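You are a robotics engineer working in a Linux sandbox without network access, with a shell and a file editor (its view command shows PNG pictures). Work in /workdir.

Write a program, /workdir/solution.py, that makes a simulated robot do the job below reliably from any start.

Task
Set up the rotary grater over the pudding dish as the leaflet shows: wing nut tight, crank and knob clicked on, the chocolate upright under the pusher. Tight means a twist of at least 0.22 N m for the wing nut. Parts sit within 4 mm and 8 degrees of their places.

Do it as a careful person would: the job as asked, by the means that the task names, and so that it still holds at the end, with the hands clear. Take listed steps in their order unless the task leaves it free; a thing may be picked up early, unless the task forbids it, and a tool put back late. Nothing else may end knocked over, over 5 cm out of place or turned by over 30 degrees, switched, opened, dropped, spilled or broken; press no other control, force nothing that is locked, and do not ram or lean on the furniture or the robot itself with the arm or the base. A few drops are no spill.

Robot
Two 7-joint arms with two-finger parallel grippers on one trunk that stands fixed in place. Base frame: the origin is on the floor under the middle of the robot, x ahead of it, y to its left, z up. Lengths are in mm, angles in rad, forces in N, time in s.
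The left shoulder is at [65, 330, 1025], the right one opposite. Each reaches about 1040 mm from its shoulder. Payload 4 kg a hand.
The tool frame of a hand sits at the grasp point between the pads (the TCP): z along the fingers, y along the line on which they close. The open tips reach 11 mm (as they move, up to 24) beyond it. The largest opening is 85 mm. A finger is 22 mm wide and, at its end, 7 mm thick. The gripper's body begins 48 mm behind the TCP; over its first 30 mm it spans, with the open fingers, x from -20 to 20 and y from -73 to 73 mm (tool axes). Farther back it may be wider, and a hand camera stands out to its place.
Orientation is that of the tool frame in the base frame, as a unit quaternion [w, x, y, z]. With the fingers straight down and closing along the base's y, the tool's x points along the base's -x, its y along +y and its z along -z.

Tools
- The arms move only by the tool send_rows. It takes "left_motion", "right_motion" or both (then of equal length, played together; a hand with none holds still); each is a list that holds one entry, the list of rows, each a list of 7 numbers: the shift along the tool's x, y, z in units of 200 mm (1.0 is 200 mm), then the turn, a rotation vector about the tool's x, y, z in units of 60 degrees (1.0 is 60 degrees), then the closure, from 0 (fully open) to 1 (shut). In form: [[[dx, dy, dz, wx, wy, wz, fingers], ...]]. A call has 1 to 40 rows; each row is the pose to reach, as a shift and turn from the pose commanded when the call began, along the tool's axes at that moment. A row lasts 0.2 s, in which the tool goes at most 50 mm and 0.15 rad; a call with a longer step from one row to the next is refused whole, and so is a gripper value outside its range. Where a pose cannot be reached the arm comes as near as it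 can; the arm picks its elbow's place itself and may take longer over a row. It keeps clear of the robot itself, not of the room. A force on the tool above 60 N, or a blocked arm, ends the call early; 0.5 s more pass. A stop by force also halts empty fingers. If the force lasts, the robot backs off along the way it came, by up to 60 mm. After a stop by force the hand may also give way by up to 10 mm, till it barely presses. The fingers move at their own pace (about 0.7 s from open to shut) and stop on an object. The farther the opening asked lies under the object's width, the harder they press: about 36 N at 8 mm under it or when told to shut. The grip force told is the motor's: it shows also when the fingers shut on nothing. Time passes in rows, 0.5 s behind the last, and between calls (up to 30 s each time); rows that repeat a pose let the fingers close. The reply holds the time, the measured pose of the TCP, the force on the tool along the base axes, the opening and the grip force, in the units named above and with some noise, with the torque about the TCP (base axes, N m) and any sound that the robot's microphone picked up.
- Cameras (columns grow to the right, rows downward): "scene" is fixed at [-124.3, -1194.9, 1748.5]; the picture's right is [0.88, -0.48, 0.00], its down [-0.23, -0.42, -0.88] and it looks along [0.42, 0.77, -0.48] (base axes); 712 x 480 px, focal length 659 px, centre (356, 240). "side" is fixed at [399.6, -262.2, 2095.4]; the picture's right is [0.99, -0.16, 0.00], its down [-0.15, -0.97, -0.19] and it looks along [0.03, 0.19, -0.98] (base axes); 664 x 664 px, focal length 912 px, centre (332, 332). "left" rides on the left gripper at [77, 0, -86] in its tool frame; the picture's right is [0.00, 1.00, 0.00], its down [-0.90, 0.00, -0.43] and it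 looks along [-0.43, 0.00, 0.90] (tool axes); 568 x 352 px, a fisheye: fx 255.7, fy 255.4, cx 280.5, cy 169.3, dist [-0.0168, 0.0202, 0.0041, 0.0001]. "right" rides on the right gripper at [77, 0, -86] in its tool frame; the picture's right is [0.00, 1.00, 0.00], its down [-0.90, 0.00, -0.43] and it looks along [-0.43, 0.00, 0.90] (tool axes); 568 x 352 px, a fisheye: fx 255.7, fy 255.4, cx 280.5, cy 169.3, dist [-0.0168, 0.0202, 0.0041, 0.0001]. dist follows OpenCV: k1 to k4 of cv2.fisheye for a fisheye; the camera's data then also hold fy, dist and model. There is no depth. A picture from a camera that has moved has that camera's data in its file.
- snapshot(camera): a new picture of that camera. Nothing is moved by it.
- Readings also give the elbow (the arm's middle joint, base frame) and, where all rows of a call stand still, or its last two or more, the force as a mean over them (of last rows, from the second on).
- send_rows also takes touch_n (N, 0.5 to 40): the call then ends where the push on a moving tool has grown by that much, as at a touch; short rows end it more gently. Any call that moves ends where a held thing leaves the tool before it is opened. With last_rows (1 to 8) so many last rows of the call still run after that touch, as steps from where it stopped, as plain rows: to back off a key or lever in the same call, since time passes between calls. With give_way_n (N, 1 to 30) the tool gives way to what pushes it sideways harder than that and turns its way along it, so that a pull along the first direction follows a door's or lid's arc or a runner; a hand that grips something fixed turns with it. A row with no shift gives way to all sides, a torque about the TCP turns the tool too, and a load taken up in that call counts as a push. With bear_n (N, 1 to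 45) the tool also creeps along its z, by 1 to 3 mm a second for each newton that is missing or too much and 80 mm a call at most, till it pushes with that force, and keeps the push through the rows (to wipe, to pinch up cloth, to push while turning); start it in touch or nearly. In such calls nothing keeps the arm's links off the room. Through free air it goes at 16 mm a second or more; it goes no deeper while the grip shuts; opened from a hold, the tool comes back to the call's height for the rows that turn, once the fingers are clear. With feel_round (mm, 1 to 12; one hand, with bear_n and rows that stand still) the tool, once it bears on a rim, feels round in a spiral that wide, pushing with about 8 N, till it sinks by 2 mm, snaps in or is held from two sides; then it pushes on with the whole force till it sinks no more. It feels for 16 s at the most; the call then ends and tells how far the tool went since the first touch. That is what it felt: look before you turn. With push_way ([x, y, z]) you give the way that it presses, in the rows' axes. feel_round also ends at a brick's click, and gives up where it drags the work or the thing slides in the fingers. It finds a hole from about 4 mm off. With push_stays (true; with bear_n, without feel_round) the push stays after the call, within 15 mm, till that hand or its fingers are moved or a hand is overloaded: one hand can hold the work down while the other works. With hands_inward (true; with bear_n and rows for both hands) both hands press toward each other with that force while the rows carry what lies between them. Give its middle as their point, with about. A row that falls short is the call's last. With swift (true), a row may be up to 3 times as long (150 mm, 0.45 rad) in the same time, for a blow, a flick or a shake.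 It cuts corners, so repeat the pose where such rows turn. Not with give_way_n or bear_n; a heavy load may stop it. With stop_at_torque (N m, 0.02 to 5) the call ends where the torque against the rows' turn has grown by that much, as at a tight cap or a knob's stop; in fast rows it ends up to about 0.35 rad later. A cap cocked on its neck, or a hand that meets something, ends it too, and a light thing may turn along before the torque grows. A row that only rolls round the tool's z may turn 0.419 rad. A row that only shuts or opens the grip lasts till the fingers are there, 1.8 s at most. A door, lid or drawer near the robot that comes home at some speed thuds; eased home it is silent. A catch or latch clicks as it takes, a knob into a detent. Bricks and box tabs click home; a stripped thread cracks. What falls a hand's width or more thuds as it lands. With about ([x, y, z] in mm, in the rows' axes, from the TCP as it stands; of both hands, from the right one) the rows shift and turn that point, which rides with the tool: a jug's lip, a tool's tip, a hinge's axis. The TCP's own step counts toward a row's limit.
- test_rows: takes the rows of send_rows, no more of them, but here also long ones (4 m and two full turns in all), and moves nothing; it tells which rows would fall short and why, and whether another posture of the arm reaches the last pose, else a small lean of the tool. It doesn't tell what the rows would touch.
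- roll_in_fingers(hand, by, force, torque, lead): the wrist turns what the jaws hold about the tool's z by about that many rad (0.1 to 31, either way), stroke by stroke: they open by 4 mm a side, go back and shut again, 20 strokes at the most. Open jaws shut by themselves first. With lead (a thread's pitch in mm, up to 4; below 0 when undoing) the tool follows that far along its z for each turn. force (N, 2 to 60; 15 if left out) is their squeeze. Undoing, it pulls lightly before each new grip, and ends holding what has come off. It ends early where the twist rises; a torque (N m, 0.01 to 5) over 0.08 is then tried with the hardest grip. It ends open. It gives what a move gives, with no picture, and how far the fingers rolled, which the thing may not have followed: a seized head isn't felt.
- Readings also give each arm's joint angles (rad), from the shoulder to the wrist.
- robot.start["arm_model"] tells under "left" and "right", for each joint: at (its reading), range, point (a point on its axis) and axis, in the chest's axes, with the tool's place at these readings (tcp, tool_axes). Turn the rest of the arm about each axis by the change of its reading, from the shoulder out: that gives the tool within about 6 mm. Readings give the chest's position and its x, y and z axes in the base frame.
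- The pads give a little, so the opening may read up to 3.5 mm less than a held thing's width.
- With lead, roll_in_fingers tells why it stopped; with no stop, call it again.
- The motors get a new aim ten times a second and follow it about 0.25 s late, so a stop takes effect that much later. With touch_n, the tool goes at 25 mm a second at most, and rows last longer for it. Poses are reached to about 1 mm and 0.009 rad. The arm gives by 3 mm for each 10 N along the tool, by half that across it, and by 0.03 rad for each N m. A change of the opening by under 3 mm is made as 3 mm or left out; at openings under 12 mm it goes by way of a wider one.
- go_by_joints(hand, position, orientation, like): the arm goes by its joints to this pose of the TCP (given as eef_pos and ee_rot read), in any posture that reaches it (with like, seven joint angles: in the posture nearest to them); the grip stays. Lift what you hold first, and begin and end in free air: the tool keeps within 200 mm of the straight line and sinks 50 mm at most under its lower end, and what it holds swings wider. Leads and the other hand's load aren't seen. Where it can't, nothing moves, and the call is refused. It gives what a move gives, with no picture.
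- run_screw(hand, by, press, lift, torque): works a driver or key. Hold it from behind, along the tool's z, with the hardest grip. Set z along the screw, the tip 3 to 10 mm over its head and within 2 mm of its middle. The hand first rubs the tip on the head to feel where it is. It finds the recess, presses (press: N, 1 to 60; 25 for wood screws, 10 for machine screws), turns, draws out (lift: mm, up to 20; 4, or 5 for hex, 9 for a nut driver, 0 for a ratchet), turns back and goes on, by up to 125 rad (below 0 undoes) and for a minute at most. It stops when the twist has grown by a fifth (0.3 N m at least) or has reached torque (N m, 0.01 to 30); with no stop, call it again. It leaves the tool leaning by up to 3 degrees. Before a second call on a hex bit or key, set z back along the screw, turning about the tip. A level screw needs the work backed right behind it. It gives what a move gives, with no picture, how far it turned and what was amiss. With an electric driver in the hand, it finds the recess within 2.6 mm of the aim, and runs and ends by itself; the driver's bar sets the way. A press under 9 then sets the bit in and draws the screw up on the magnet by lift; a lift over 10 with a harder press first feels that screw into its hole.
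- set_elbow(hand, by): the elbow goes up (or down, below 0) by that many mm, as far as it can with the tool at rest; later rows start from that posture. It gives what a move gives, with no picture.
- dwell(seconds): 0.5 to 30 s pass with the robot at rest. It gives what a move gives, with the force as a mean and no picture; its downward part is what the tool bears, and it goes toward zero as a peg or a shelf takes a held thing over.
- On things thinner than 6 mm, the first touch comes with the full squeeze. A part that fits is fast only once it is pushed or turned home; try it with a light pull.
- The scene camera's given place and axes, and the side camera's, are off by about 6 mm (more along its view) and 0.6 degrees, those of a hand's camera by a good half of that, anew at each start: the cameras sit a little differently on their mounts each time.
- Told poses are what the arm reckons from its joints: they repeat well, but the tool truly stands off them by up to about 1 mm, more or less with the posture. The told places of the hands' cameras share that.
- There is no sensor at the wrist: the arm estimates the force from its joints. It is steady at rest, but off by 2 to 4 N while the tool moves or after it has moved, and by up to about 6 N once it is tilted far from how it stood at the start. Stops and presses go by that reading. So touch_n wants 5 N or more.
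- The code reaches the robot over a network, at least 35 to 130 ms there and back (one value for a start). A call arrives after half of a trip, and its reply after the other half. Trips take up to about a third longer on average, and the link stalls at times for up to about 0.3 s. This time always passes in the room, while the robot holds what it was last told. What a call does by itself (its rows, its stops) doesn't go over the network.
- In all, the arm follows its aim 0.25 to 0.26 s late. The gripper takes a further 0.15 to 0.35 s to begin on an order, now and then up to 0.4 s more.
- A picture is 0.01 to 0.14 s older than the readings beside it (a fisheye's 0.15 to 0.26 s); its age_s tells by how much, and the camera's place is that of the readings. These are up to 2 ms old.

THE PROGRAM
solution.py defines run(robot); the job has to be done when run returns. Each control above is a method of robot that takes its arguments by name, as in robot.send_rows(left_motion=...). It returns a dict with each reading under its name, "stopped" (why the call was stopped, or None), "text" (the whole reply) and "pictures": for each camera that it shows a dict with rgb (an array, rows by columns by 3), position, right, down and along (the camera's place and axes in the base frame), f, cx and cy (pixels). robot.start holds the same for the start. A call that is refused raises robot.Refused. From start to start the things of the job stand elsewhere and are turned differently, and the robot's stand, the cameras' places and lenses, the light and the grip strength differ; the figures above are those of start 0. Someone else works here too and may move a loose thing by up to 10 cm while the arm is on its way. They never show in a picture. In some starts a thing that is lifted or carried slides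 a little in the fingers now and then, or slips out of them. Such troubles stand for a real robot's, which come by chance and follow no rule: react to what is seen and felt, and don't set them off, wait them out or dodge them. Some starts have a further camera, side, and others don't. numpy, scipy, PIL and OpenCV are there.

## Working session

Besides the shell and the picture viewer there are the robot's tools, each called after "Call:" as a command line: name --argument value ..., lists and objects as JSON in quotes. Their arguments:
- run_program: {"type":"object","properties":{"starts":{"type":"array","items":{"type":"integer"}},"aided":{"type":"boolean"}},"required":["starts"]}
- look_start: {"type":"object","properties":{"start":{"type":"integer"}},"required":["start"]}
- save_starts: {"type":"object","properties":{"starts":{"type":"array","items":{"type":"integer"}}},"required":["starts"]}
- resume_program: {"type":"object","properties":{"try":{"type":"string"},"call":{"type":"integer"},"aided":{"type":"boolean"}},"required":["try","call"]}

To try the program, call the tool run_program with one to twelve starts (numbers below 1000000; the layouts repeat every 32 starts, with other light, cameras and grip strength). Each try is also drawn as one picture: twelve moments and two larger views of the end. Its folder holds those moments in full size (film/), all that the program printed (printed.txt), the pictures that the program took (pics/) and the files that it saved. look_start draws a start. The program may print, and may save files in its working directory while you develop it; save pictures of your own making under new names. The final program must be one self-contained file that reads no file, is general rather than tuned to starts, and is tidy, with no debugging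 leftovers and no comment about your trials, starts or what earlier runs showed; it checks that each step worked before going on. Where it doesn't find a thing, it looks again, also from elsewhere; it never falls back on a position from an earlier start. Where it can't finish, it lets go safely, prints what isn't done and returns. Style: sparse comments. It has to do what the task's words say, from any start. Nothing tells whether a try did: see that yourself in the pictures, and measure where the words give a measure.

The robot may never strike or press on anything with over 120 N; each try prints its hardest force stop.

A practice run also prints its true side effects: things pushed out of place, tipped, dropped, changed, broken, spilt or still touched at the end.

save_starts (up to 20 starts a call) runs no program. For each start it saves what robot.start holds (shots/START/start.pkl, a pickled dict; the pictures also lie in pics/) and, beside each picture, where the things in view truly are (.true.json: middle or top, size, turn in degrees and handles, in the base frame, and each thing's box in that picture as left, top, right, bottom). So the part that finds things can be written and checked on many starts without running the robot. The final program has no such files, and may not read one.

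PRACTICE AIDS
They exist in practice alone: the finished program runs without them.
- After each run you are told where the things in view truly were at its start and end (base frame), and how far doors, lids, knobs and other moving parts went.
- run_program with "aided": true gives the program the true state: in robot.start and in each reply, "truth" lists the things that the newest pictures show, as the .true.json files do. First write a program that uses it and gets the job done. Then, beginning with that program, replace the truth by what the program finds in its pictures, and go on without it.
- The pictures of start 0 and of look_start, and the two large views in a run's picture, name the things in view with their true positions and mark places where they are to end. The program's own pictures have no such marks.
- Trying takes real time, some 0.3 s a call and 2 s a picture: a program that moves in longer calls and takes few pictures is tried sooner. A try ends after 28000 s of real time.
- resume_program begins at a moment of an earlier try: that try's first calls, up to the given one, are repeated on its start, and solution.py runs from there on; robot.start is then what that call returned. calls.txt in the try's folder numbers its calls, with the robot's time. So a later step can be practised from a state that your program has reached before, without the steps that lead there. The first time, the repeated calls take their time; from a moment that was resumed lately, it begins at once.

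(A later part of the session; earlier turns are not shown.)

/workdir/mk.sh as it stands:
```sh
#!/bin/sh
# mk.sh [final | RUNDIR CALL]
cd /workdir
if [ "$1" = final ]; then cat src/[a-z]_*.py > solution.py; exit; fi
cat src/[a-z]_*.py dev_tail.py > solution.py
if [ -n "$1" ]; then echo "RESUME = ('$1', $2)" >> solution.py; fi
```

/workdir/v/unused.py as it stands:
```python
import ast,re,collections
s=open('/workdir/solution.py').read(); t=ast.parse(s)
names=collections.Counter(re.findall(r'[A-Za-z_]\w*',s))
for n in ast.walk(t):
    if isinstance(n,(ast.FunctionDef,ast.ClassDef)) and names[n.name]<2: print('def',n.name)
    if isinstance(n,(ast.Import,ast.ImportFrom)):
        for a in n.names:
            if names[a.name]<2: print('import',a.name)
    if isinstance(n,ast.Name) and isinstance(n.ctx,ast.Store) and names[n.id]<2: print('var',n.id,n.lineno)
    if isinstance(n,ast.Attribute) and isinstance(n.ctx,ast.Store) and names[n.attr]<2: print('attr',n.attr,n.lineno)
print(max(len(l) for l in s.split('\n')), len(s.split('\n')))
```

```bash
cd /workdir && cat src/i_cell.py src/k_handle.py src/l_next.py
```

```text
# ---------------------------------------------------------------- getting about

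PARKED = {side: pose((150, 300 * s, 1150)) @ turn(EZ, 90 * s) @ DOWN for side, s in (("left", 1), ("right", -1))}


def aimed(spot, yaw, down, distance):
    """Tool pose whose camera looks at the spot along this heading, so many degrees below the level."""
    R = (turn(EZ, yaw + 180) @ DOWN @ turn(EY, 115.5 - down))[:3, :3]
    return pose(spot - R @ (vec(77, 0, -86) + distance * vec(-0.43, 0, 0.9)), R)


class Cell:
    """The robot, the furniture, and where the parts were last seen."""

    def __init__(self, robot):
        self.robot, self.reply = robot, robot.start
        self.right, self.left = self.arms = [Arm(self, side) for side in ("right", "left")]
        self.at, self.loose = {}, set(SEATS)
        self.corner = self.room = None
        self.snapped, self.busy, self.setbacks = False, None, Counter()

    def call(self, name, **given):
        self.reply = getattr(self.robot, name)(**given)
        self.snapped |= "snap" in self.reply["text"].partition("heard")[2]
        for arm in self.arms:
            if arm.holds:
                self.at[arm.holds] = arm.T @ arm.held
        return self.reply

    @property
    def walls(self):
        return {name: planes for name, planes in self.room.items() if name != "counter"}

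    def other(self, arm):
        return self.left if arm is self.right else self.right

    def over_counter(self, P, margin=0):
        P = P[..., :2] - self.corner
        return ((P > vec(-48, 0) + margin) & (P < vec(302, 525) - margin)).all(-1)

    def on_counter(self, x, y, z=0):
        return vec(*(self.corner + (x, y)), COUNTER + z)

    def obstacles(self):
        if not self.at:
            return np.array([self.on_counter(x, y, 130) for x in range(-40, 300, 15) for y in range(0, 525, 15)])
        return cloud({name: T for name, T in self.at.items() if name not in (self.right.holds, self.left.holds)})

    def space(self, arm, points=None, hand=None, alone=False):
        other = self.other(arm)
        balls = line_of_balls(other.chain.shoulder - 280 * EZ, other.chain.shoulder, 70, 6)
        if not alone:
            C, r = arm_balls(other.chain, other.q, hand_balls(other.opening))
            balls = np.r_[np.c_[C[0], r], balls]
        if hand is None:
            hand = hand_balls(arm.opening, apply(arm.held, CLOUD[arm.holds]) if arm.holds else None)
        return Space(arm.chain, hand, self.room, balls, self.obstacles() if points is None else points)

    def travel(self, arm, T, posture=None):
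        """Round all obstacles to the tool pose T."""
        space = self.space(arm)
        if posture is None:
            Q, cost = space.postures(T, 14)
            if not len(Q):
                raise Trouble(f"the {arm.side} arm can't reach its goal")
            posture = Q[(cost + 2 * np.linalg.norm(Q - arm.q, axis=1)).argmin()]
        path = space.route(arm.q, posture)
        if path is None:
            raise NoWay(f"the {arm.side} arm finds no free way")
        stops = [q for a, b in zip(path, path[1:]) for q in np.linspace(a, b, int(np.abs(b - a)[:6].max() / 0.8) + 2)[1:]]
        for q in stops[:-1]:
            arm.hop(q)
        arm.hop(posture, T)

    def parked(self, arm):
        return gap(arm.T, PARKED[arm.side])[0] < 10

    def park(self, arm):
        other = self.other(arm)
        try:
            if not self.parked(arm):
                self.travel(arm, PARKED[arm.side])
        except NoWay:
            if self.parked(other) or other.holds:
                raise
            for each in (other, arm):
                self.travel(each, PARKED[each.side])

    def withdraw(self, arm):
        """Out from among the things, by the straight ways that leave hand and arm most room."""
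        points, space = self.obstacles(), self.space(arm)
        for _ in range(4):
            T = arm.T
            if space.hand_room(T) > 14 and T[2, 3] > COUNTER + 65 and space.link_room(T, arm.q) > 8:
                return

            def room(way):
                poses = [moved(T, d * way) for d in (4, 10, 20, 35)]
                close = sum(min(hand_clearance(A, round(arm.opening), points), 9) for A in poses)
                links = space.link_room(poses[-1], arm.q)
                return 2 * close + space.hand_room(poses[-1]) / 2 + 5 * way[2] + min(links, 25) / 2 + 6 * min(links - 10, 0)

            back, ahead = -T[:3, 2], unit(T[:3, 2] * vec(1, 1, 0))
            ways = [unit(way) for way in (back, EZ, back + EZ, back + T[:3, 0], back - T[:3, 0], EZ + ahead / 2, EZ - EY / 2)]
            arm.move(moved(T, 35 * max(ways, key=room)), step=10, touch_n=15)

    def viewpoint(self, arm, spot, yaw, down, distance):
        """(cost, tool pose, posture) from which the arm sees the spot about as asked, with nothing in between."""
        space, options = self.space(arm), [(np.inf, None, None)]
        for turned, steeper, farther in product(range(-180, 180, 30), (0, -20, 20), (0, 50)):
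            T = aimed(spot, yaw + turned, down + steeper, distance + farther)
            sight = spot + np.arange(45, 140, 10)[:, None] * unit((T @ EYE)[:3, 3] - spot)
            cost = abs(turned) / 8 + abs(steeper) / 4 + farther / 10
            cost += 30 * (distance < 250 and space.things.query(sight)[0].min() < 15)
            if cost < min(o[0] for o in options) and T[2, 3] > COUNTER + 50 and space.hand_room(T) > 15:
                Q, effort = space.postures(T)
                effort = cost + effort + np.linalg.norm(Q - arm.q, axis=1)
                options += [(c, T, q) for c, q in zip(effort, Q)]
        return min(options, key=lambda o: o[0])

    def look_at(self, arm, spot, yaw, down, distance):
        """A list with the picture, or an empty one if there is no place to take it from."""
        _, T, posture = self.viewpoint(arm, spot, yaw, down, distance)
        if T is None:
            return []
        self.travel(arm, T, posture)
        return [arm.look()]

    def survey(self, arm, stops):
        self.park(self.other(arm))
        arm.open_to(85)
        return [view for x, y, yaw in stops for view in self.look_at(arm, self.on_counter(x, y), yaw, 85, 290)]

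    def look_closely(self, spot, yaw=0, down=70):
        """As look_at, from near, with the arm that gets there more easily."""
        distance = max(170, (COUNTER + 172 - spot[2]) / np.sin(np.radians(down)))
        arm = min(self.arms, key=lambda a: self.viewpoint(a, spot, yaw, down, distance)[0] + 10 * self.parked(a))
        self.park(self.other(arm))
        arm.open_to(85)
        return self.look_at(arm, spot, yaw, down, distance)


# ---------------------------------------------------------------- taking, carrying and setting down

HOVER = 55


class Handler(Watch):
    def holder(self, name):
        return next((arm for arm in self.arms if arm.holds == name), None)

    def take(self, plan):
        arm, name = plan.arm, plan.name
        self.park(self.other(arm))
        arm.open_to(plan.width + PLAY)
        self.travel(arm, plan.poses[0], plan.postures[1])
        arm.go(moved(plan.pick, HOVER * EZ))
        view, before = arm.look(), self.at[name]
        if not self.aloft(name):
            self.locate(view, name)
        self.watch(view)
        if self.missing:
            raise Trouble(f"the {' and the '.join(sorted(self.missing))} can't be seen where expected")
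        alike = spins(360) if len(SPINS[name]) > 4 else SPINS[name]
        pick = min((self.at[name] @ S @ inv(before) @ plan.pick for S in alike), key=lambda T: gap(T, plan.pick)[1])
        far, turned = gap(pick, plan.pick)
        if far > 7 or turned > 12:
            raise Trouble(f"the {name} lies otherwise than thought")
        self.missing.add(name)
        arm.go(moved(pick, 35 * EZ), touch_n=12)
        arm.go(pick, step=4, touch_n=10)
        arm.open_to(0)
        if not -4.5 < arm.opening - plan.width < 3:
            raise Trouble(f"the fingers have missed the {name}")
        self.missing.discard(name)
        arm.holds, arm.held, arm.width = name, inv(arm.T) @ pick @ plan.held, arm.opening
        arm.go(moved(arm.T, 25 * EZ), step=8)

    def fetch(self, plan):
        """Bring the part before its goal."""
        arm = self.busy = plan.arm
        if not arm.holds:
            self.take(plan)
        self.park(self.other(arm))
        for T, q in zip(plan.poses, plan.postures[1:]):
            arm.hop(q, T)

    def let_go(self, arm):
        arm.holds, width = None, arm.opening
        for wider in (3.5, PLAY - 2):
            arm.open_to(min(85, width + wider))
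        self.withdraw(arm)

    def lower(self, arm):
        """Straight down until the held part stands, and leave it there."""
        name = arm.holds
        height = apply(self.at[name], CLOUD[name])[:, 2].min() - COUNTER
        if not arm.slide(-max(height - 8, 0) * EZ, step=5, touch_n=8)["stopped"]:
            arm.slide(-(min(height, 8) + 4) * EZ, step=1.5, touch_n=6)
        self.let_go(arm)

    def set_down(self, plan):
        arm, name = plan.arm, plan.name
        turned_over = name != "knob" and abs(plan.goal.pose[2, 2] - self.at[name][2, 2]) > 0.4
        self.fetch(plan)
        self.locate_in_hand(arm.look(), arm)
        T = moved(plan.goal.pose @ inv(arm.held), plan.goal.out)
        if any(Planner(self, name, self.at).places(arm.held, plan.width, [plan.goal])):
            arm.go(T, step=8, touch_n=12)
        self.lower(arm)
        self.at[name] = resting(name, self.at[name])
        self.examine(name) if turned_over else self.locate(arm.look(), name)

    def free_spots(self, name, keep_clear):
        """Places on the counter, well apart, where the part can stand; the roomiest and handiest first."""
        P = plane(np.arange(0, 260, 15), np.arange(30, 480, 15), 0).reshape(-1, 3) + self.on_counter(0, 0)
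        taken = np.r_[cloud({k: T for k, T in self.at.items() if k != name}), np.reshape(keep_clear, (-1, 3))]
        room = cKDTree(taken[:, :2]).query(P[:, :2])[0] - min(RADIUS[name], 65)
        far = np.max([np.linalg.norm((P - arm.chain.shoulder)[:, :2], axis=1) for arm in self.arms], 0)
        worth = np.minimum(room, 40) - 0.03 * np.linalg.norm(P - centre(name, self.at[name]), axis=1) - 0.15 * np.maximum(far - 600, 0)
        spots = []
        for k in np.argsort(-worth):
            if room[k] > 6 and all(np.linalg.norm(P[k] - spot) > 70 for spot in spots):
                spots.append(P[k])
        return spots[:5]

    def lay_anew(self, name, suits, keep_clear=()):
        """A plan that lays the part elsewhere so that it suits what comes next; `suits` gives the cost of that."""
        planner, seat, options = Planner(self, name, self.at, self.holder(name)), seat_of(name, self.at, self.loose), []
        others = cKDTree(cloud({k: T for k, T in self.at.items() if k != name}))
        for k, rest in list(enumerate(rests(name)))[name == "drum":1 if name == "dish" else None]:
            unusual = 0 if k == 0 and name != "knob" else 60 + centre(name, rest)[2]
            if k and name in ("housing", "crank", "nut") and angle(rest[2, :3], self.at[name][2, :3]) < 10:
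                unusual = 20
            for rank, spot in enumerate(self.free_spots(name, keep_clear)):
                for S in spins(8)[:max(1, 8 // len(SPINS[name])) if abs(rest[2, 2]) > 0.99 else 8]:
                    T = pose(spot) @ S @ rest
                    P = apply(T, CLOUD[name][::4])
                    if self.over_counter(P).all() and others.query(P, distance_upper_bound=6)[0].min() > 5:
                        options.append((unusual + 22 * rank + apart(name, T, seat)[1] / 2, T))
        best, weighed = None, 0
        for _, T in sorted(options, key=lambda option: option[0])[:80]:
            plan = planner.best([Goal(T @ A, 25 * EZ, 0) for A in ALIKE[name]], effort=20)
            if plan and (best is None or plan.cost + 10 < best.cost):
                plan, weighed = plan._replace(cost=plan.cost + suits(self.at | {name: T})), weighed + 1
                if plan.cost < (best.cost if best else np.inf):
                    best = plan
            if best and best.cost < 50 + 4 * weighed:
                break
        return best


# ---------------------------------------------------------------- deciding what to move next

EASY = 40


class Strategy(Handler):
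    def __init__(self, robot):
        super().__init__(robot)
        self.detours, self.shut, self.laid = Counter(), {}, set()

    def foreseen(self, name, at):
        """The things as they will stand when it is this part's turn."""
        return at | {part: seat_of(part, at, self.loose) for part in earlier(name) if part in self.loose}

    def seat_plan(self, name, at=None):
        """The plan that mounts the part now or, with the things `at` other poses, when its turn has come."""
        things = self.at if at is None else self.foreseen(name, at)
        planner = Planner(self, name, things, self.holder(name) if at is None else None, earlier(name))
        backed = (lambda plan: self.backing_pose(plan, things) is not None) if name in CLICKED else None
        return planner.best(seat_goals(name, things, self.loose), backed, 120 if at is None else 40)

    def seat_cost(self, name, at):
        plan = self.seat_plan(name, at)
        return plan.cost if plan else np.inf

    def backing_pose(self, plan, at):
        """Tool pose and posture in which the other hand backs the drum while the plan's hand pushes."""
        arm, other = plan.arm, self.other(plan.arm)
        points = cloud({k: T for k, T in at.items() if k not in (plan.name, "drum")})
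        space = self.space(other, points, hand_balls(36), alone=True)
        C, r = arm_balls(arm.chain, np.array(plan.postures[-2:]), hand_balls(plan.width))
        space.balls = np.r_[space.balls, np.c_[C[0], r], np.c_[C[1], r]]
        best = np.inf, None
        for cost, T in sorted(backing(at["drum"]), key=lambda option: option[0]):
            before = moved(T, 10 * at["drum"][:3, 2])
            if cost < best[0] and min(hand_clearance(A, 36, points) for A in [T] + upward(before)) > 6:
                Q, effort = space.thread([space.postures(A, 14) for A in (moved(before, 60 * EZ), T)], other.q)
                if cost + effort < best[0]:
                    best = cost + effort, (T, Q[0])
        return best[1]

    def aside(self, name, keep_clear=()):
        """A plan that lays the part out of the way, if possible so that it is easy to mount from there."""
        return self.lay_anew(name, lambda at: min(self.seat_cost(name, at), 70), keep_clear)

    def shut_in(self, name):
        """Will the parts mounted before it leave hardly a way to take this one?"""
        def ways(at):
            planner = Planner(self, name, at)
            grips = (T for cost, _, T, _ in planner.grips() if cost < 30)
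            return len(list(islice((T for T in grips if any(len(planner.stage(arm, T)[0]) for arm in self.arms)), 12)))

        if name not in self.shut or apart(name, self.shut[name][0], self.at[name])[0] > 5:
            then = ways({k: T for k, T in self.foreseen(name, self.at).items() if k not in later(name)})
            self.shut[name] = self.at[name], then < 5 and ways({k: self.at[k] for k in (name, "base")}) > 2 * then + 1
        return self.shut[name][1]

    def make_way(self, name):
        """A plan that moves a loose thing which hinders the mounting of this part."""
        others = {k: self.at[k] for k in self.loose - {name}}
        ideal = self.seat_plan(name, {k: T for k, T in self.at.items() if k not in others})
        blockers = in_the_way(ideal, others) if ideal and ideal.cost < EASY else []
        return next(filter(None, (self.aside(k, swept(ideal)) for k in blockers)), None)

    def clear_round(self, name):
        """A plan that moves the nearest loose thing away from this part or its seat."""
        spots = np.array([centre(name, self.at[name]), centre(name, seat_of(name, self.at, self.loose))])
        far = {k: np.linalg.norm((spots - centre(k, self.at[k]))[:, :2], axis=1).min() - RADIUS[k] for k in self.loose - {name}}
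        clear = np.concatenate([disc(spot, RADIUS[name] + 60) for spot in spots])
        return next(filter(None, (self.aside(k, clear) for k in sorted(far, key=far.get) if far[k] < RADIUS[name] + 55)), None)

    def next_move(self, name):
        """A plan, and whether it mounts the part or only makes way for that or for a later part."""
        holding = self.holder(name)
        for part in [] if holding else later(name):
            plan = self.detours[part] < 2 and self.shut_in(part) and self.aside(part, disc(self.at["base"][:3, 3], 125))
            if plan:
                self.detours[part] += 1
                return plan, False
        direct = self.seat_plan(name)
        if direct and (self.detours[name] > 2 or direct.cost < EASY * (2 if holding or name in self.laid else 1)):
            return direct, True
        self.detours[name] += 1
        if self.detours[name] > 8:
            raise Lost(f"there is no way to bring the {name} to its place")
        plan = (not holding and self.make_way(name)) or self.lay_anew(name, lambda at: self.seat_cost(name, at))
        if direct and (not plan or plan.name == name and plan.cost > direct.cost + 5):
            return direct, True
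        plan = plan or (self.aside(name) if holding else self.clear_round(name) or self.aside(name))
        if not plan:
            raise Lost(f"there is no way to take the {name}")
        self.laid.add(plan.name)
        return plan, False

    def set_aside(self, name, keep_clear=()):
        plan = self.aside(name, keep_clear)
        if plan is None:
            raise Lost(f"there is no place to put the {name} aside")
        self.set_down(plan)
```

```bash
cd /workdir && cat src/m_job.py
```

```text
# ---------------------------------------------------------------- the job

SWING = 58
TIGHT = 0.42


class Wrench:
    """An arm at work on the wing nut; its swing round the stud is in degrees, and falls as the nut goes on."""

    def __init__(self, arm, base, tilt):
        self.arm, self.base, self.tilt, self.stud = arm, base, tilt, base @ STUD
        self.idle, self.narrowest, self.upset = self.twist(), np.inf, False

    @property
    def swing(self):
        return heading((inv(self.base) @ self.arm.T)[:3, 2]) - 90

    @property
    def pried(self):
        """Do the wings force the pads off the hub? That takes over twice the twist that is asked for."""
        return self.narrowest + 1.1 < self.arm.opening < 27

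    def twist(self):
        """The torque on the hand about the stud, in N m."""
        lever = (self.arm.T - self.stud)[:3, 3] / 1000
        return (self.arm.moment + np.cross(lever, self.arm.force))[2]

    def at(self, swing):
        return wrench(self.base, swing, self.tilt)

    def swings(self, to, step):
        return np.linspace(self.swing, to, int(abs(to - self.swing) / step) + 2)[1:].tolist()

    def way(self, to):
        return [self.at(swing) for swing in self.swings(to, 8) + [to] * 2]

    def grip(self, swing):
        self.arm.check(self.arm.follow(self.way(swing)))
        self.arm.open_to(0, self.at(swing))
        self.narrowest, self.upset = self.arm.opening, self.arm.opening < 12

    def drive(self, to, piece):
        """Turn the nut, `piece` degrees at a time, until it resists; true if it ends early."""
        for goal in self.swings(to, piece):
            turns = [turn(EZ, swing - self.swing) for swing in self.swings(goal, 8) + [goal] * 3]
            reply = self.arm.follow([self.stud @ R @ inv(self.stud) @ self.arm.T for R in turns], stop_at_torque=0.9)
            self.narrowest = min(self.narrowest, self.arm.opening)
            self.upset = self.narrowest < 12 or "out of reach" in reply["text"]
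            if reply["stopped"] or self.upset or self.pried or self.twist() - self.idle > TIGHT + 0.12:
                return True
        return False

    def lag(self, expected):
        """By how many degrees the gripped wings trail the pads."""
        if self.arm.opening > 31:
            return np.clip(expected + 4, 60, 85)
        return 11 if self.arm.opening < 18 else np.degrees(np.arcsin(self.arm.opening / 34.2)) - 6

    def release(self):
        """Open the fingers; gives the twist that this lets off, which is free of the reading's own bias."""
        loaded = self.twist()
        self.arm.open_to(46)
        self.idle = self.twist()
        return loaded - self.idle

    def holds_again(self, end):
        """Take the nut once more and turn it the last bit to this swing; true if it resists again."""
        end = max(end, -SWING - 2)
        self.grip(min(end + 10, SWING))
        self.drive(end, 12)
        blocked = self.pried or bool(self.arm.cell.reply["stopped"])
        return (self.release() > TIGHT - 0.08 or blocked) and not self.upset


class Job(Strategy):
    def __init__(self, robot):
        super().__init__(robot)
        self.tight, self.screwed, self.landings, self.unseen = False, 0, 0, set()

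    def aim(self, plan, own_turn):
        """Look at the held part and its seat; gives the seat, with the part's own turn in it."""
        arm, name = plan.arm, plan.name
        view = arm.look()
        self.locate_in_hand(view, arm)
        self.locate_assembly(view, plan.goal.pose[:3, 3] + 0.4 * plan.goal.out)
        if name == "knob":
            self.locate_crank(view)
        self.watch(view)
        seat = seat_of(name, self.at, self.loose) @ own_turn
        if name == "knob":
            seat[:3, :3] = (self.at["housing"] @ SEATS["crank"].pose @ own_turn)[:3, :3]
        far, turned = gap(seat @ inv(arm.held), plan.goal.pose @ inv(plan.held))
        if (far > 8 or turned > 10) and not any(Planner(self, name, self.at).places(arm.held, plan.width, [plan.goal._replace(pose=seat)])):
            raise Trouble(f"the {name} has shifted in the fingers")
        return seat

    def insert(self, arm, seat, aside):
        """Slide the held part along its axis into its seat, or else back out. It is aimed `aside` mm farther from
        the camera, the way in which a picture tells least."""
        name, way, lead, slack = arm.holds, -seat[:3, 2], SEATS[arm.holds].lead, SEATS[arm.holds].slack
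        sight = seat[:3, 3] - lead * way - (arm.T @ EYE)[:3, 3]
        T = moved(seat @ inv(arm.held), aside * unit(sight - (sight @ way) * way))

        def short():
            if arm.opening < arm.width - 5:
                raise Trouble(f"the {name} has slipped out of the fingers")
            return (T[:3, 3] - arm.T[:3, 3]) @ way

        arm.go(moved(T, (4 - lead) * way), step=5, rest=2, touch_n=10)
        arm.move(moved(T, (0 if name == "chocolate" else 4) * way), step=1.5, touch_n=7)
        if short() > slack - 0.5 and name != "knob":
            arm.slide(-2 * way)
            arm.follow([arm.T] * 3, bear_n=8, feel_round=4, push_way=(way @ arm.T[:3, :3]).tolist())
        if short() < slack:
            return True
        arm.go(moved(arm.T, (short() - lead) * way), step=5)
        return False

    def back_drum(self, plan):
        other, found = self.other(plan.arm), self.backing_pose(plan, self.at)
        if found is None:
            raise Trouble("the other hand can't get behind the drum")
        (T, posture), out = found, self.at["drum"][:3, 2]
        other.open_to(36)
        self.travel(other, moved(T, 10 * out + 60 * EZ), posture)
        other.go(moved(T, 10 * out), step=8, touch_n=12)
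        other.move(moved(T, -4 * out), step=1, touch_n=5)
        other.slide(0.8 * out)

    def click_on(self, arm, way):
        """Press with both hands toward each other until the part snaps on; if no snap is heard, try it with a pull."""
        name, ways = arm.holds, {arm: way, self.other(arm): -way}
        idle = {hand: hand.force for hand in ways}

        def push(hand):
            return (idle[hand] - hand.force) @ ways[hand]

        def press(steps):
            self.call("send_rows", **{hand.side + "_motion": hand.rows([moved(hand.T, d * ways[hand])] * 3) for hand, d in steps.items()})

        for force in np.arange(7, 48 if name == "crank" else 32, 4):
            if not self.snapped:
                press({hand: np.clip(0.4 * (force - push(hand)), -2, 4) for hand in ways})
        for _ in range(4):
            if max(map(push, ways)) > 3:
                press({hand: -0.35 * max(push(hand) + 1, 0) for hand in ways})
        if self.snapped:
            return True
        T = arm.T
        arm.move(moved(T, -SEATS[name].lead * way), step=1, touch_n=6)
        if arm.opening < arm.width - 5:
            raise Trouble(f"the {name} has slipped out of the fingers")
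        return gap(T, arm.T)[0] < 6

    def seat(self, plan):
        arm, name, other = plan.arm, plan.name, self.other(plan.arm)
        own_turn = inv(seat_of(name, self.at, self.loose)) @ plan.goal.pose
        self.fetch(plan)
        if name in CLICKED:
            self.back_drum(plan)
        for aside in (0, 1.5, -1.5, 0):
            seat, self.snapped = self.aim(plan, own_turn), False
            done = self.insert(arm, seat, aside) and (name not in CLICKED or self.click_on(arm, -seat[:3, 2]))
            if done:
                break
        if name in CLICKED:
            other.move(moved(other.T, 10 * self.at["drum"][:3, 2]), step=5)
            self.withdraw(other)
        if not done:
            self.set_aside(name)
            raise Trouble(f"the {name} doesn't go in")
        if name == "knob":
            self.at["crank"] = self.at["housing"] @ SEATS["crank"].pose
            plumb = self.at["crank"] @ SEATS["knob"].pose
            arm.slide(plumb[:3, 3] - seat[:3, 3], step=2, touch_n=10)
            seat = plumb
        self.loose.discard(name)
        arm.holds, self.at[name] = None, moved(seat, -27.3 * EZ) if name == "chocolate" else seat
        self.let_go(arm)
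        self.confirm(name, [arm.look()])
        if name == "chocolate":
            self.check_landing(arm)

    def check_landing(self, arm):
        """The chocolate falls the last bit and may bounce aside or askew; then it comes out again, after the hopper."""
        arm.open_to(85)
        views = self.look_at(arm, apply(self.at["chocolate"], 30 * EZ), heading(arm.T[:3, 0]), 90, 160)
        if views and self.landings < 3:
            x, y, twist = self.locate_chocolate(views + [arm.look() for _ in range(4)])
            if np.hypot(x, 0.65 * y) > 2.9 or abs(twist) > 5.3:
                self.landings += 1
                self.loose |= {"hopper", "chocolate"}

    def sits(self, name, views):
        """Do the pictures show the part in its seat?"""
        T = self.at[name]
        if name == "chocolate":  # in the dark chute it shows no edges
            return right_colour(views, name, T, self.at) and self.sits("hopper", views)
        match = polish(views, name, refit(views, name, T, self.at, SEATED, WIDE[1:]), self.at, SEATED)
        return match.share > 0.4 and apart(name, match.pose, T)[0] < 5

    def confirm(self, name, views):
        """Make sure that the part is in its seat; it counts as loose again if it shows elsewhere."""
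        T = self.at[name]
        if self.sits(name, views) or any(self.sits(name, self.look_closely(centre(name, T), *side)) for side in THREE_SIDES):
            return
        self.loose.add(name)
        self.missing.add(name)
        self.find_missing()
        if name not in self.missing:
            raise Trouble(f"the {name} isn't in its place")
        self.loose.discard(name)
        self.put(name, T)
        self.unseen.add(name)

    def nut_postures(self):
        """The arm and lean that turn the wing nut most easily, and the posture to begin in."""
        base, points, best = self.at["base"], cloud({k: T for k, T in self.at.items() if k not in ("nut", "washer", "base")}), (np.inf,)
        for arm, tilt in product(self.arms, (45, 50, 40)):
            poses = [wrench(base, 0, tilt) @ shift(z=-45)] + [wrench(base, swing, tilt) for swing in (0, 30, SWING, 30, 0, -30, -SWING)]
            space = self.space(arm, points, hand_balls(46), alone=True)
            Q, cost = space.thread([space.postures(T, 14) for T in poses], arm.q)
            free = min(hand_clearance(T, 46, points) for T in poses)
            if free > 3 and Q:
                strokes = [wrench(base, SWING * np.sin(a), tilt) for a in np.arange(0, 11, np.pi / 10)]
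                cost += 20 / free + abs(tilt - 45) / 2 + max(60 - space.elbow_room(Q[0], strokes), 0) / 2
                best = min(best, (cost + 12 * self.setbacks["dish", arm], arm, tilt, Q[0]), key=lambda option: option[0])
        if len(best) == 1:
            raise Lost("there is no room to turn the wing nut")
        return best[1:]

    def tighten(self):
        """Turn the wing nut stroke by stroke, taking it now by its hub, now by its wing tips."""
        arm, tilt, posture = self.nut_postures()
        self.busy = arm
        self.park(self.other(arm))
        arm.open_to(46)
        self.travel(arm, wrench(self.at["base"], 0, tilt) @ shift(z=-45), posture)
        view = arm.look()
        self.locate_assembly(view, self.at["nut"][:3, 3])
        self.locate_wings(view)
        hand, careful, on_tips = Wrench(arm, self.at["base"], tilt), False, 0
        wings = heading((inv(hand.base) @ self.at["nut"])[:3, 0]) - 90
        arm.go(hand.at(0), step=5, touch_n=12)
        for _ in range(50):
            wings, careful = (wings + SWING - 18) % 180 - SWING + 18, careful or self.screwed > 5.2 * 360
            start = min(wings, SWING)
            if self.space(arm).elbow_room(arm.q, hand.way(start) + [hand.at(s) for s in np.linspace(start, -SWING, 12)]) < 0:
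                self.setbacks["dish", arm] += 1
                break
            hand.grip(start)
            if hand.upset:
                hand.release()
                break
            on_tips = on_tips + 1 if careful and arm.opening > 25 else 0
            if on_tips:  # under load the wing tips slide on the pads
                stopped = hand.drive(start - 24, 6.5)
            else:
                stopped = hand.drive(-SWING, 12.5 if careful else 180)
            lag, pried, strain = hand.lag(wings - start), hand.pried, hand.release()
            self.screwed += max(wings - hand.swing - lag, 0)
            wings = hand.swing + lag
            self.at["nut"] = hand.stud @ shift(z=max(20.6 - self.screwed / 360, 14.5)) @ turn(EZ, wings + 90)
            careful = careful or (stopped or strain > TIGHT) and self.screwed > 4 * 360
            if careful and not hand.upset:
                self.tight = pried or strain > TIGHT and hand.holds_again(hand.swing - 5) or on_tips > 2 and hand.holds_again(-SWING - 2)
            if self.tight or hand.upset:
                break
        arm.follow(hand.way(np.clip(hand.swing, -40, 40)))
        arm.go(arm.T @ shift(z=-25), step=8)
        self.withdraw(arm)
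        if hand.narrowest < 12 and self.screwed < 180:
            view = arm.look()
            self.locate_assembly(view, self.at["nut"][:3, 3])
            self.confirm("nut", [view])
        if not self.tight:
            raise Trouble("the wing nut isn't tight yet") if self.screwed < 15 * 360 else Lost("the wing nut's thread doesn't take")

    def turn_base(self):
        """Slide the base round by its post until its stud is on the robot's side; first clear the room for that."""
        base, others = self.at["base"], {k: T for k, T in self.at.items() if k != "base"}
        points, offsets = cloud(others), plane(np.arange(-24, 25, 4), np.arange(-24, 25, 4), 0).reshape(-1, 3)
        spots = base[:3, 3] + offsets
        room = np.minimum(cKDTree(points * (1, 1, 0)).query(spots * (1, 1, 0))[0], room_gap(self.walls, spots))
        best = (np.minimum(room, 118) - 0.15 * np.linalg.norm(offsets, axis=1)).argmax()
        if room[best] < 110:
            name = min(self.loose, key=lambda k: np.linalg.norm((apply(others[k], CLOUD[k]) - spots[best])[:, :2], axis=1).min())
            return self.set_aside(name, disc(spots[best], 120))

        def way(base, by):
            return [pose(spots[best]) @ turn(EZ, a) @ pose(R=base[:3, :3]) for a in np.linspace(0, by, int(abs(by) / 6) + 2)]

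        options, short_way = [(np.inf,)], wrap(-90 - heading(base[:3, 0]))
        for arm, S, tilt, by in product(self.arms, spins(4), (0, 20, -20), (short_way, short_way - 360 * np.sign(short_way))):
            grip = POST @ S @ pinch(across(0, 16), tilt, 22, 12)
            poses = [moved(base @ grip, 70 * EZ), base @ grip] + [T @ grip for T in way(base, by)[::-4][::-1]]
            if abs(by) < 200 and min(hand_clearance(T, 40, points) for T in poses) > 8:
                space = self.space(arm, points, hand_balls(40), alone=True)
                Q, cost = space.thread([space.postures(T, 14) for T in poses], arm.q)
                cost += max(60 - space.elbow_room(Q[0], poses), 0) / 2 if Q else 0
                options.append((cost + abs(tilt) / 5 + 12 * self.setbacks["housing", arm], arm, grip, by, Q))
        if min(option[0] for option in options) == np.inf:
            raise Lost("the base can't be turned")
        _, arm, grip, by, Q = min(options, key=lambda option: option[0])
        self.busy = arm
        self.park(self.other(arm))
        arm.open_to(40)
        self.travel(arm, moved(base @ grip, 70 * EZ), Q[0])
        view = arm.look()
        self.locate_assembly(view, (base @ POST)[:3, 3])
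        self.watch(view)
        if self.missing:
            raise Trouble("something has been moved")
        base = self.at["base"]
        arm.go(base @ grip, step=5, touch_n=10)
        self.missing.add("base")
        arm.open_to(0)
        if abs(arm.opening - 22) > 4:
            raise Trouble("the fingers have missed the post")
        arm.go(moved(arm.T, 12 * EZ), step=3, rest=2)
        arm.check(arm.follow([moved(T @ grip, 4 * EZ) for T in way(base, by)[:1] * 3 + way(base, by) + way(base, by)[-1:]]))
        self.put("base", way(base, by)[-1])
        arm.move(moved(arm.T, -12 * EZ), step=3, rest=2)
        arm.open_to(40)
        arm.go(moved(arm.T, 70 * EZ), step=10)
        self.locate_assembly(arm.look(), (self.at["base"] @ POST)[:3, 3])

    def recover(self):
        """After a mishap: give up what has slipped out, and get the empty hands clear."""
        for arm in self.arms:
            if arm.holds and arm.opening < arm.width - 5:
                self.missing.add(arm.holds)
                arm.holds = None
            if not arm.holds:
                if arm.closure > 0.99:
                    arm.open_to(min(85, arm.opening + PLAY))
                self.withdraw(arm)

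    def find_again(self, name):
        """Find the missing things; the part in hand may have fallen right into its seat."""
        if name in self.missing and name in self.at and name not in CLICKED and "base" not in self.missing:
            before, self.at[name] = self.at[name], seat_of(name, self.at, self.loose)
            if apart(name, before, self.at[name])[0] < SEATS[name].lead + 15 and name != "chocolate":
                if self.sits(name, self.look_closely(centre(name, self.at[name]))):
                    self.loose.discard(name)
                    return self.missing.discard(name)
            self.at[name] = before
        self.find_missing()
        if self.missing:
            raise Lost(f"can't find the {' and the '.join(sorted(self.missing))}")

    def step(self):
        """Do the next thing; false when nothing is left."""
        name = next((name for name in SEATS if name in self.loose), None)
        held = next((arm.holds for arm in self.arms if arm.holds), None)
        if not self.oriented:
            self.get_bearings()
        elif held and (held != name or "base" in self.missing):
            self.set_aside(held)
        elif self.missing and not held:
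            self.find_again(name)
        elif name == "housing" and not held and abs(wrap(heading(self.at["base"][:3, 0]) + 90)) > 35:
            self.turn_base()
        elif "chocolate" in self.loose and not held and self.aloft("chocolate"):
            self.loose.add("hopper")
            self.set_aside("hopper" if self.aloft("hopper") else "chocolate")
        elif "nut" not in self.loose and not self.tight:
            self.tighten()
        elif name:
            plan, mounts = self.next_move(name)
            self.seat(plan) if mounts else self.set_down(plan)
        else:
            return self.inspect()
        return True

    def inspect(self):
        """A last look at the whole; true if something has come loose."""
        views = self.look_closely(centre("hopper", self.at["hopper"]), 0, 65)
        for name in ("dish", "crank", "knob", "hopper", "pusher"):
            self.unseen.discard(name)
            self.confirm(name, views)
        return bool(self.loose)

    def do(self):
        troubles, troubled = Counter(), False
        while True:
            try:
                if troubled:
                    self.recover()
                troubled, self.busy = False, None
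                if not self.step():
                    return
            except (Trouble, self.robot.Refused) as trouble:
                print("trying again:", trouble)
                name, troubled = next((name for name in SEATS if name in self.loose), None), True
                troubles[name] += 1
                self.setbacks[name, self.busy] += troubles[name] > 1 or "arm" in str(trouble)
                if troubles[name] > 9:
                    raise Lost("too many things went wrong")

    def finish(self):
        """Put down what is still held, take the hands clear, and tell what isn't done."""
        for arm in self.arms if self.room else ():
            with suppress(Trouble, self.robot.Refused):
                if arm.holds:
                    self.lower(arm)
                self.recover()
                self.park(arm)
        undone = [f"the {name} isn't mounted" for name in SEATS if name in self.loose]
        undone += [f"the {name} can't be seen in its place" for name in sorted(self.unseen - self.loose)]
        undone += ["the wing nut isn't tight"] * (not self.tight)
        print("not done: " + "; ".join(undone) if undone else "the grater is set up")


def run(robot):
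    job = Job(robot)
    try:
        job.do()
    except Lost as reason:
        print("giving up:", reason)
    finally:
        job.finish()
```

```bash
cd /workdir && cp -r src src_043 && ./mk.sh final && ./py v/unused.py; ./py -m pyflakes solution.py 2>&1 | head; wc solution.py; md5sum solution.py
```

```text
import numpy
def __add__
146 2392
python3.13: No module named pyflakes
  2391  14717 115062 solution.py
54490fd490d292f0cd86710daba08e21  solution.py
```

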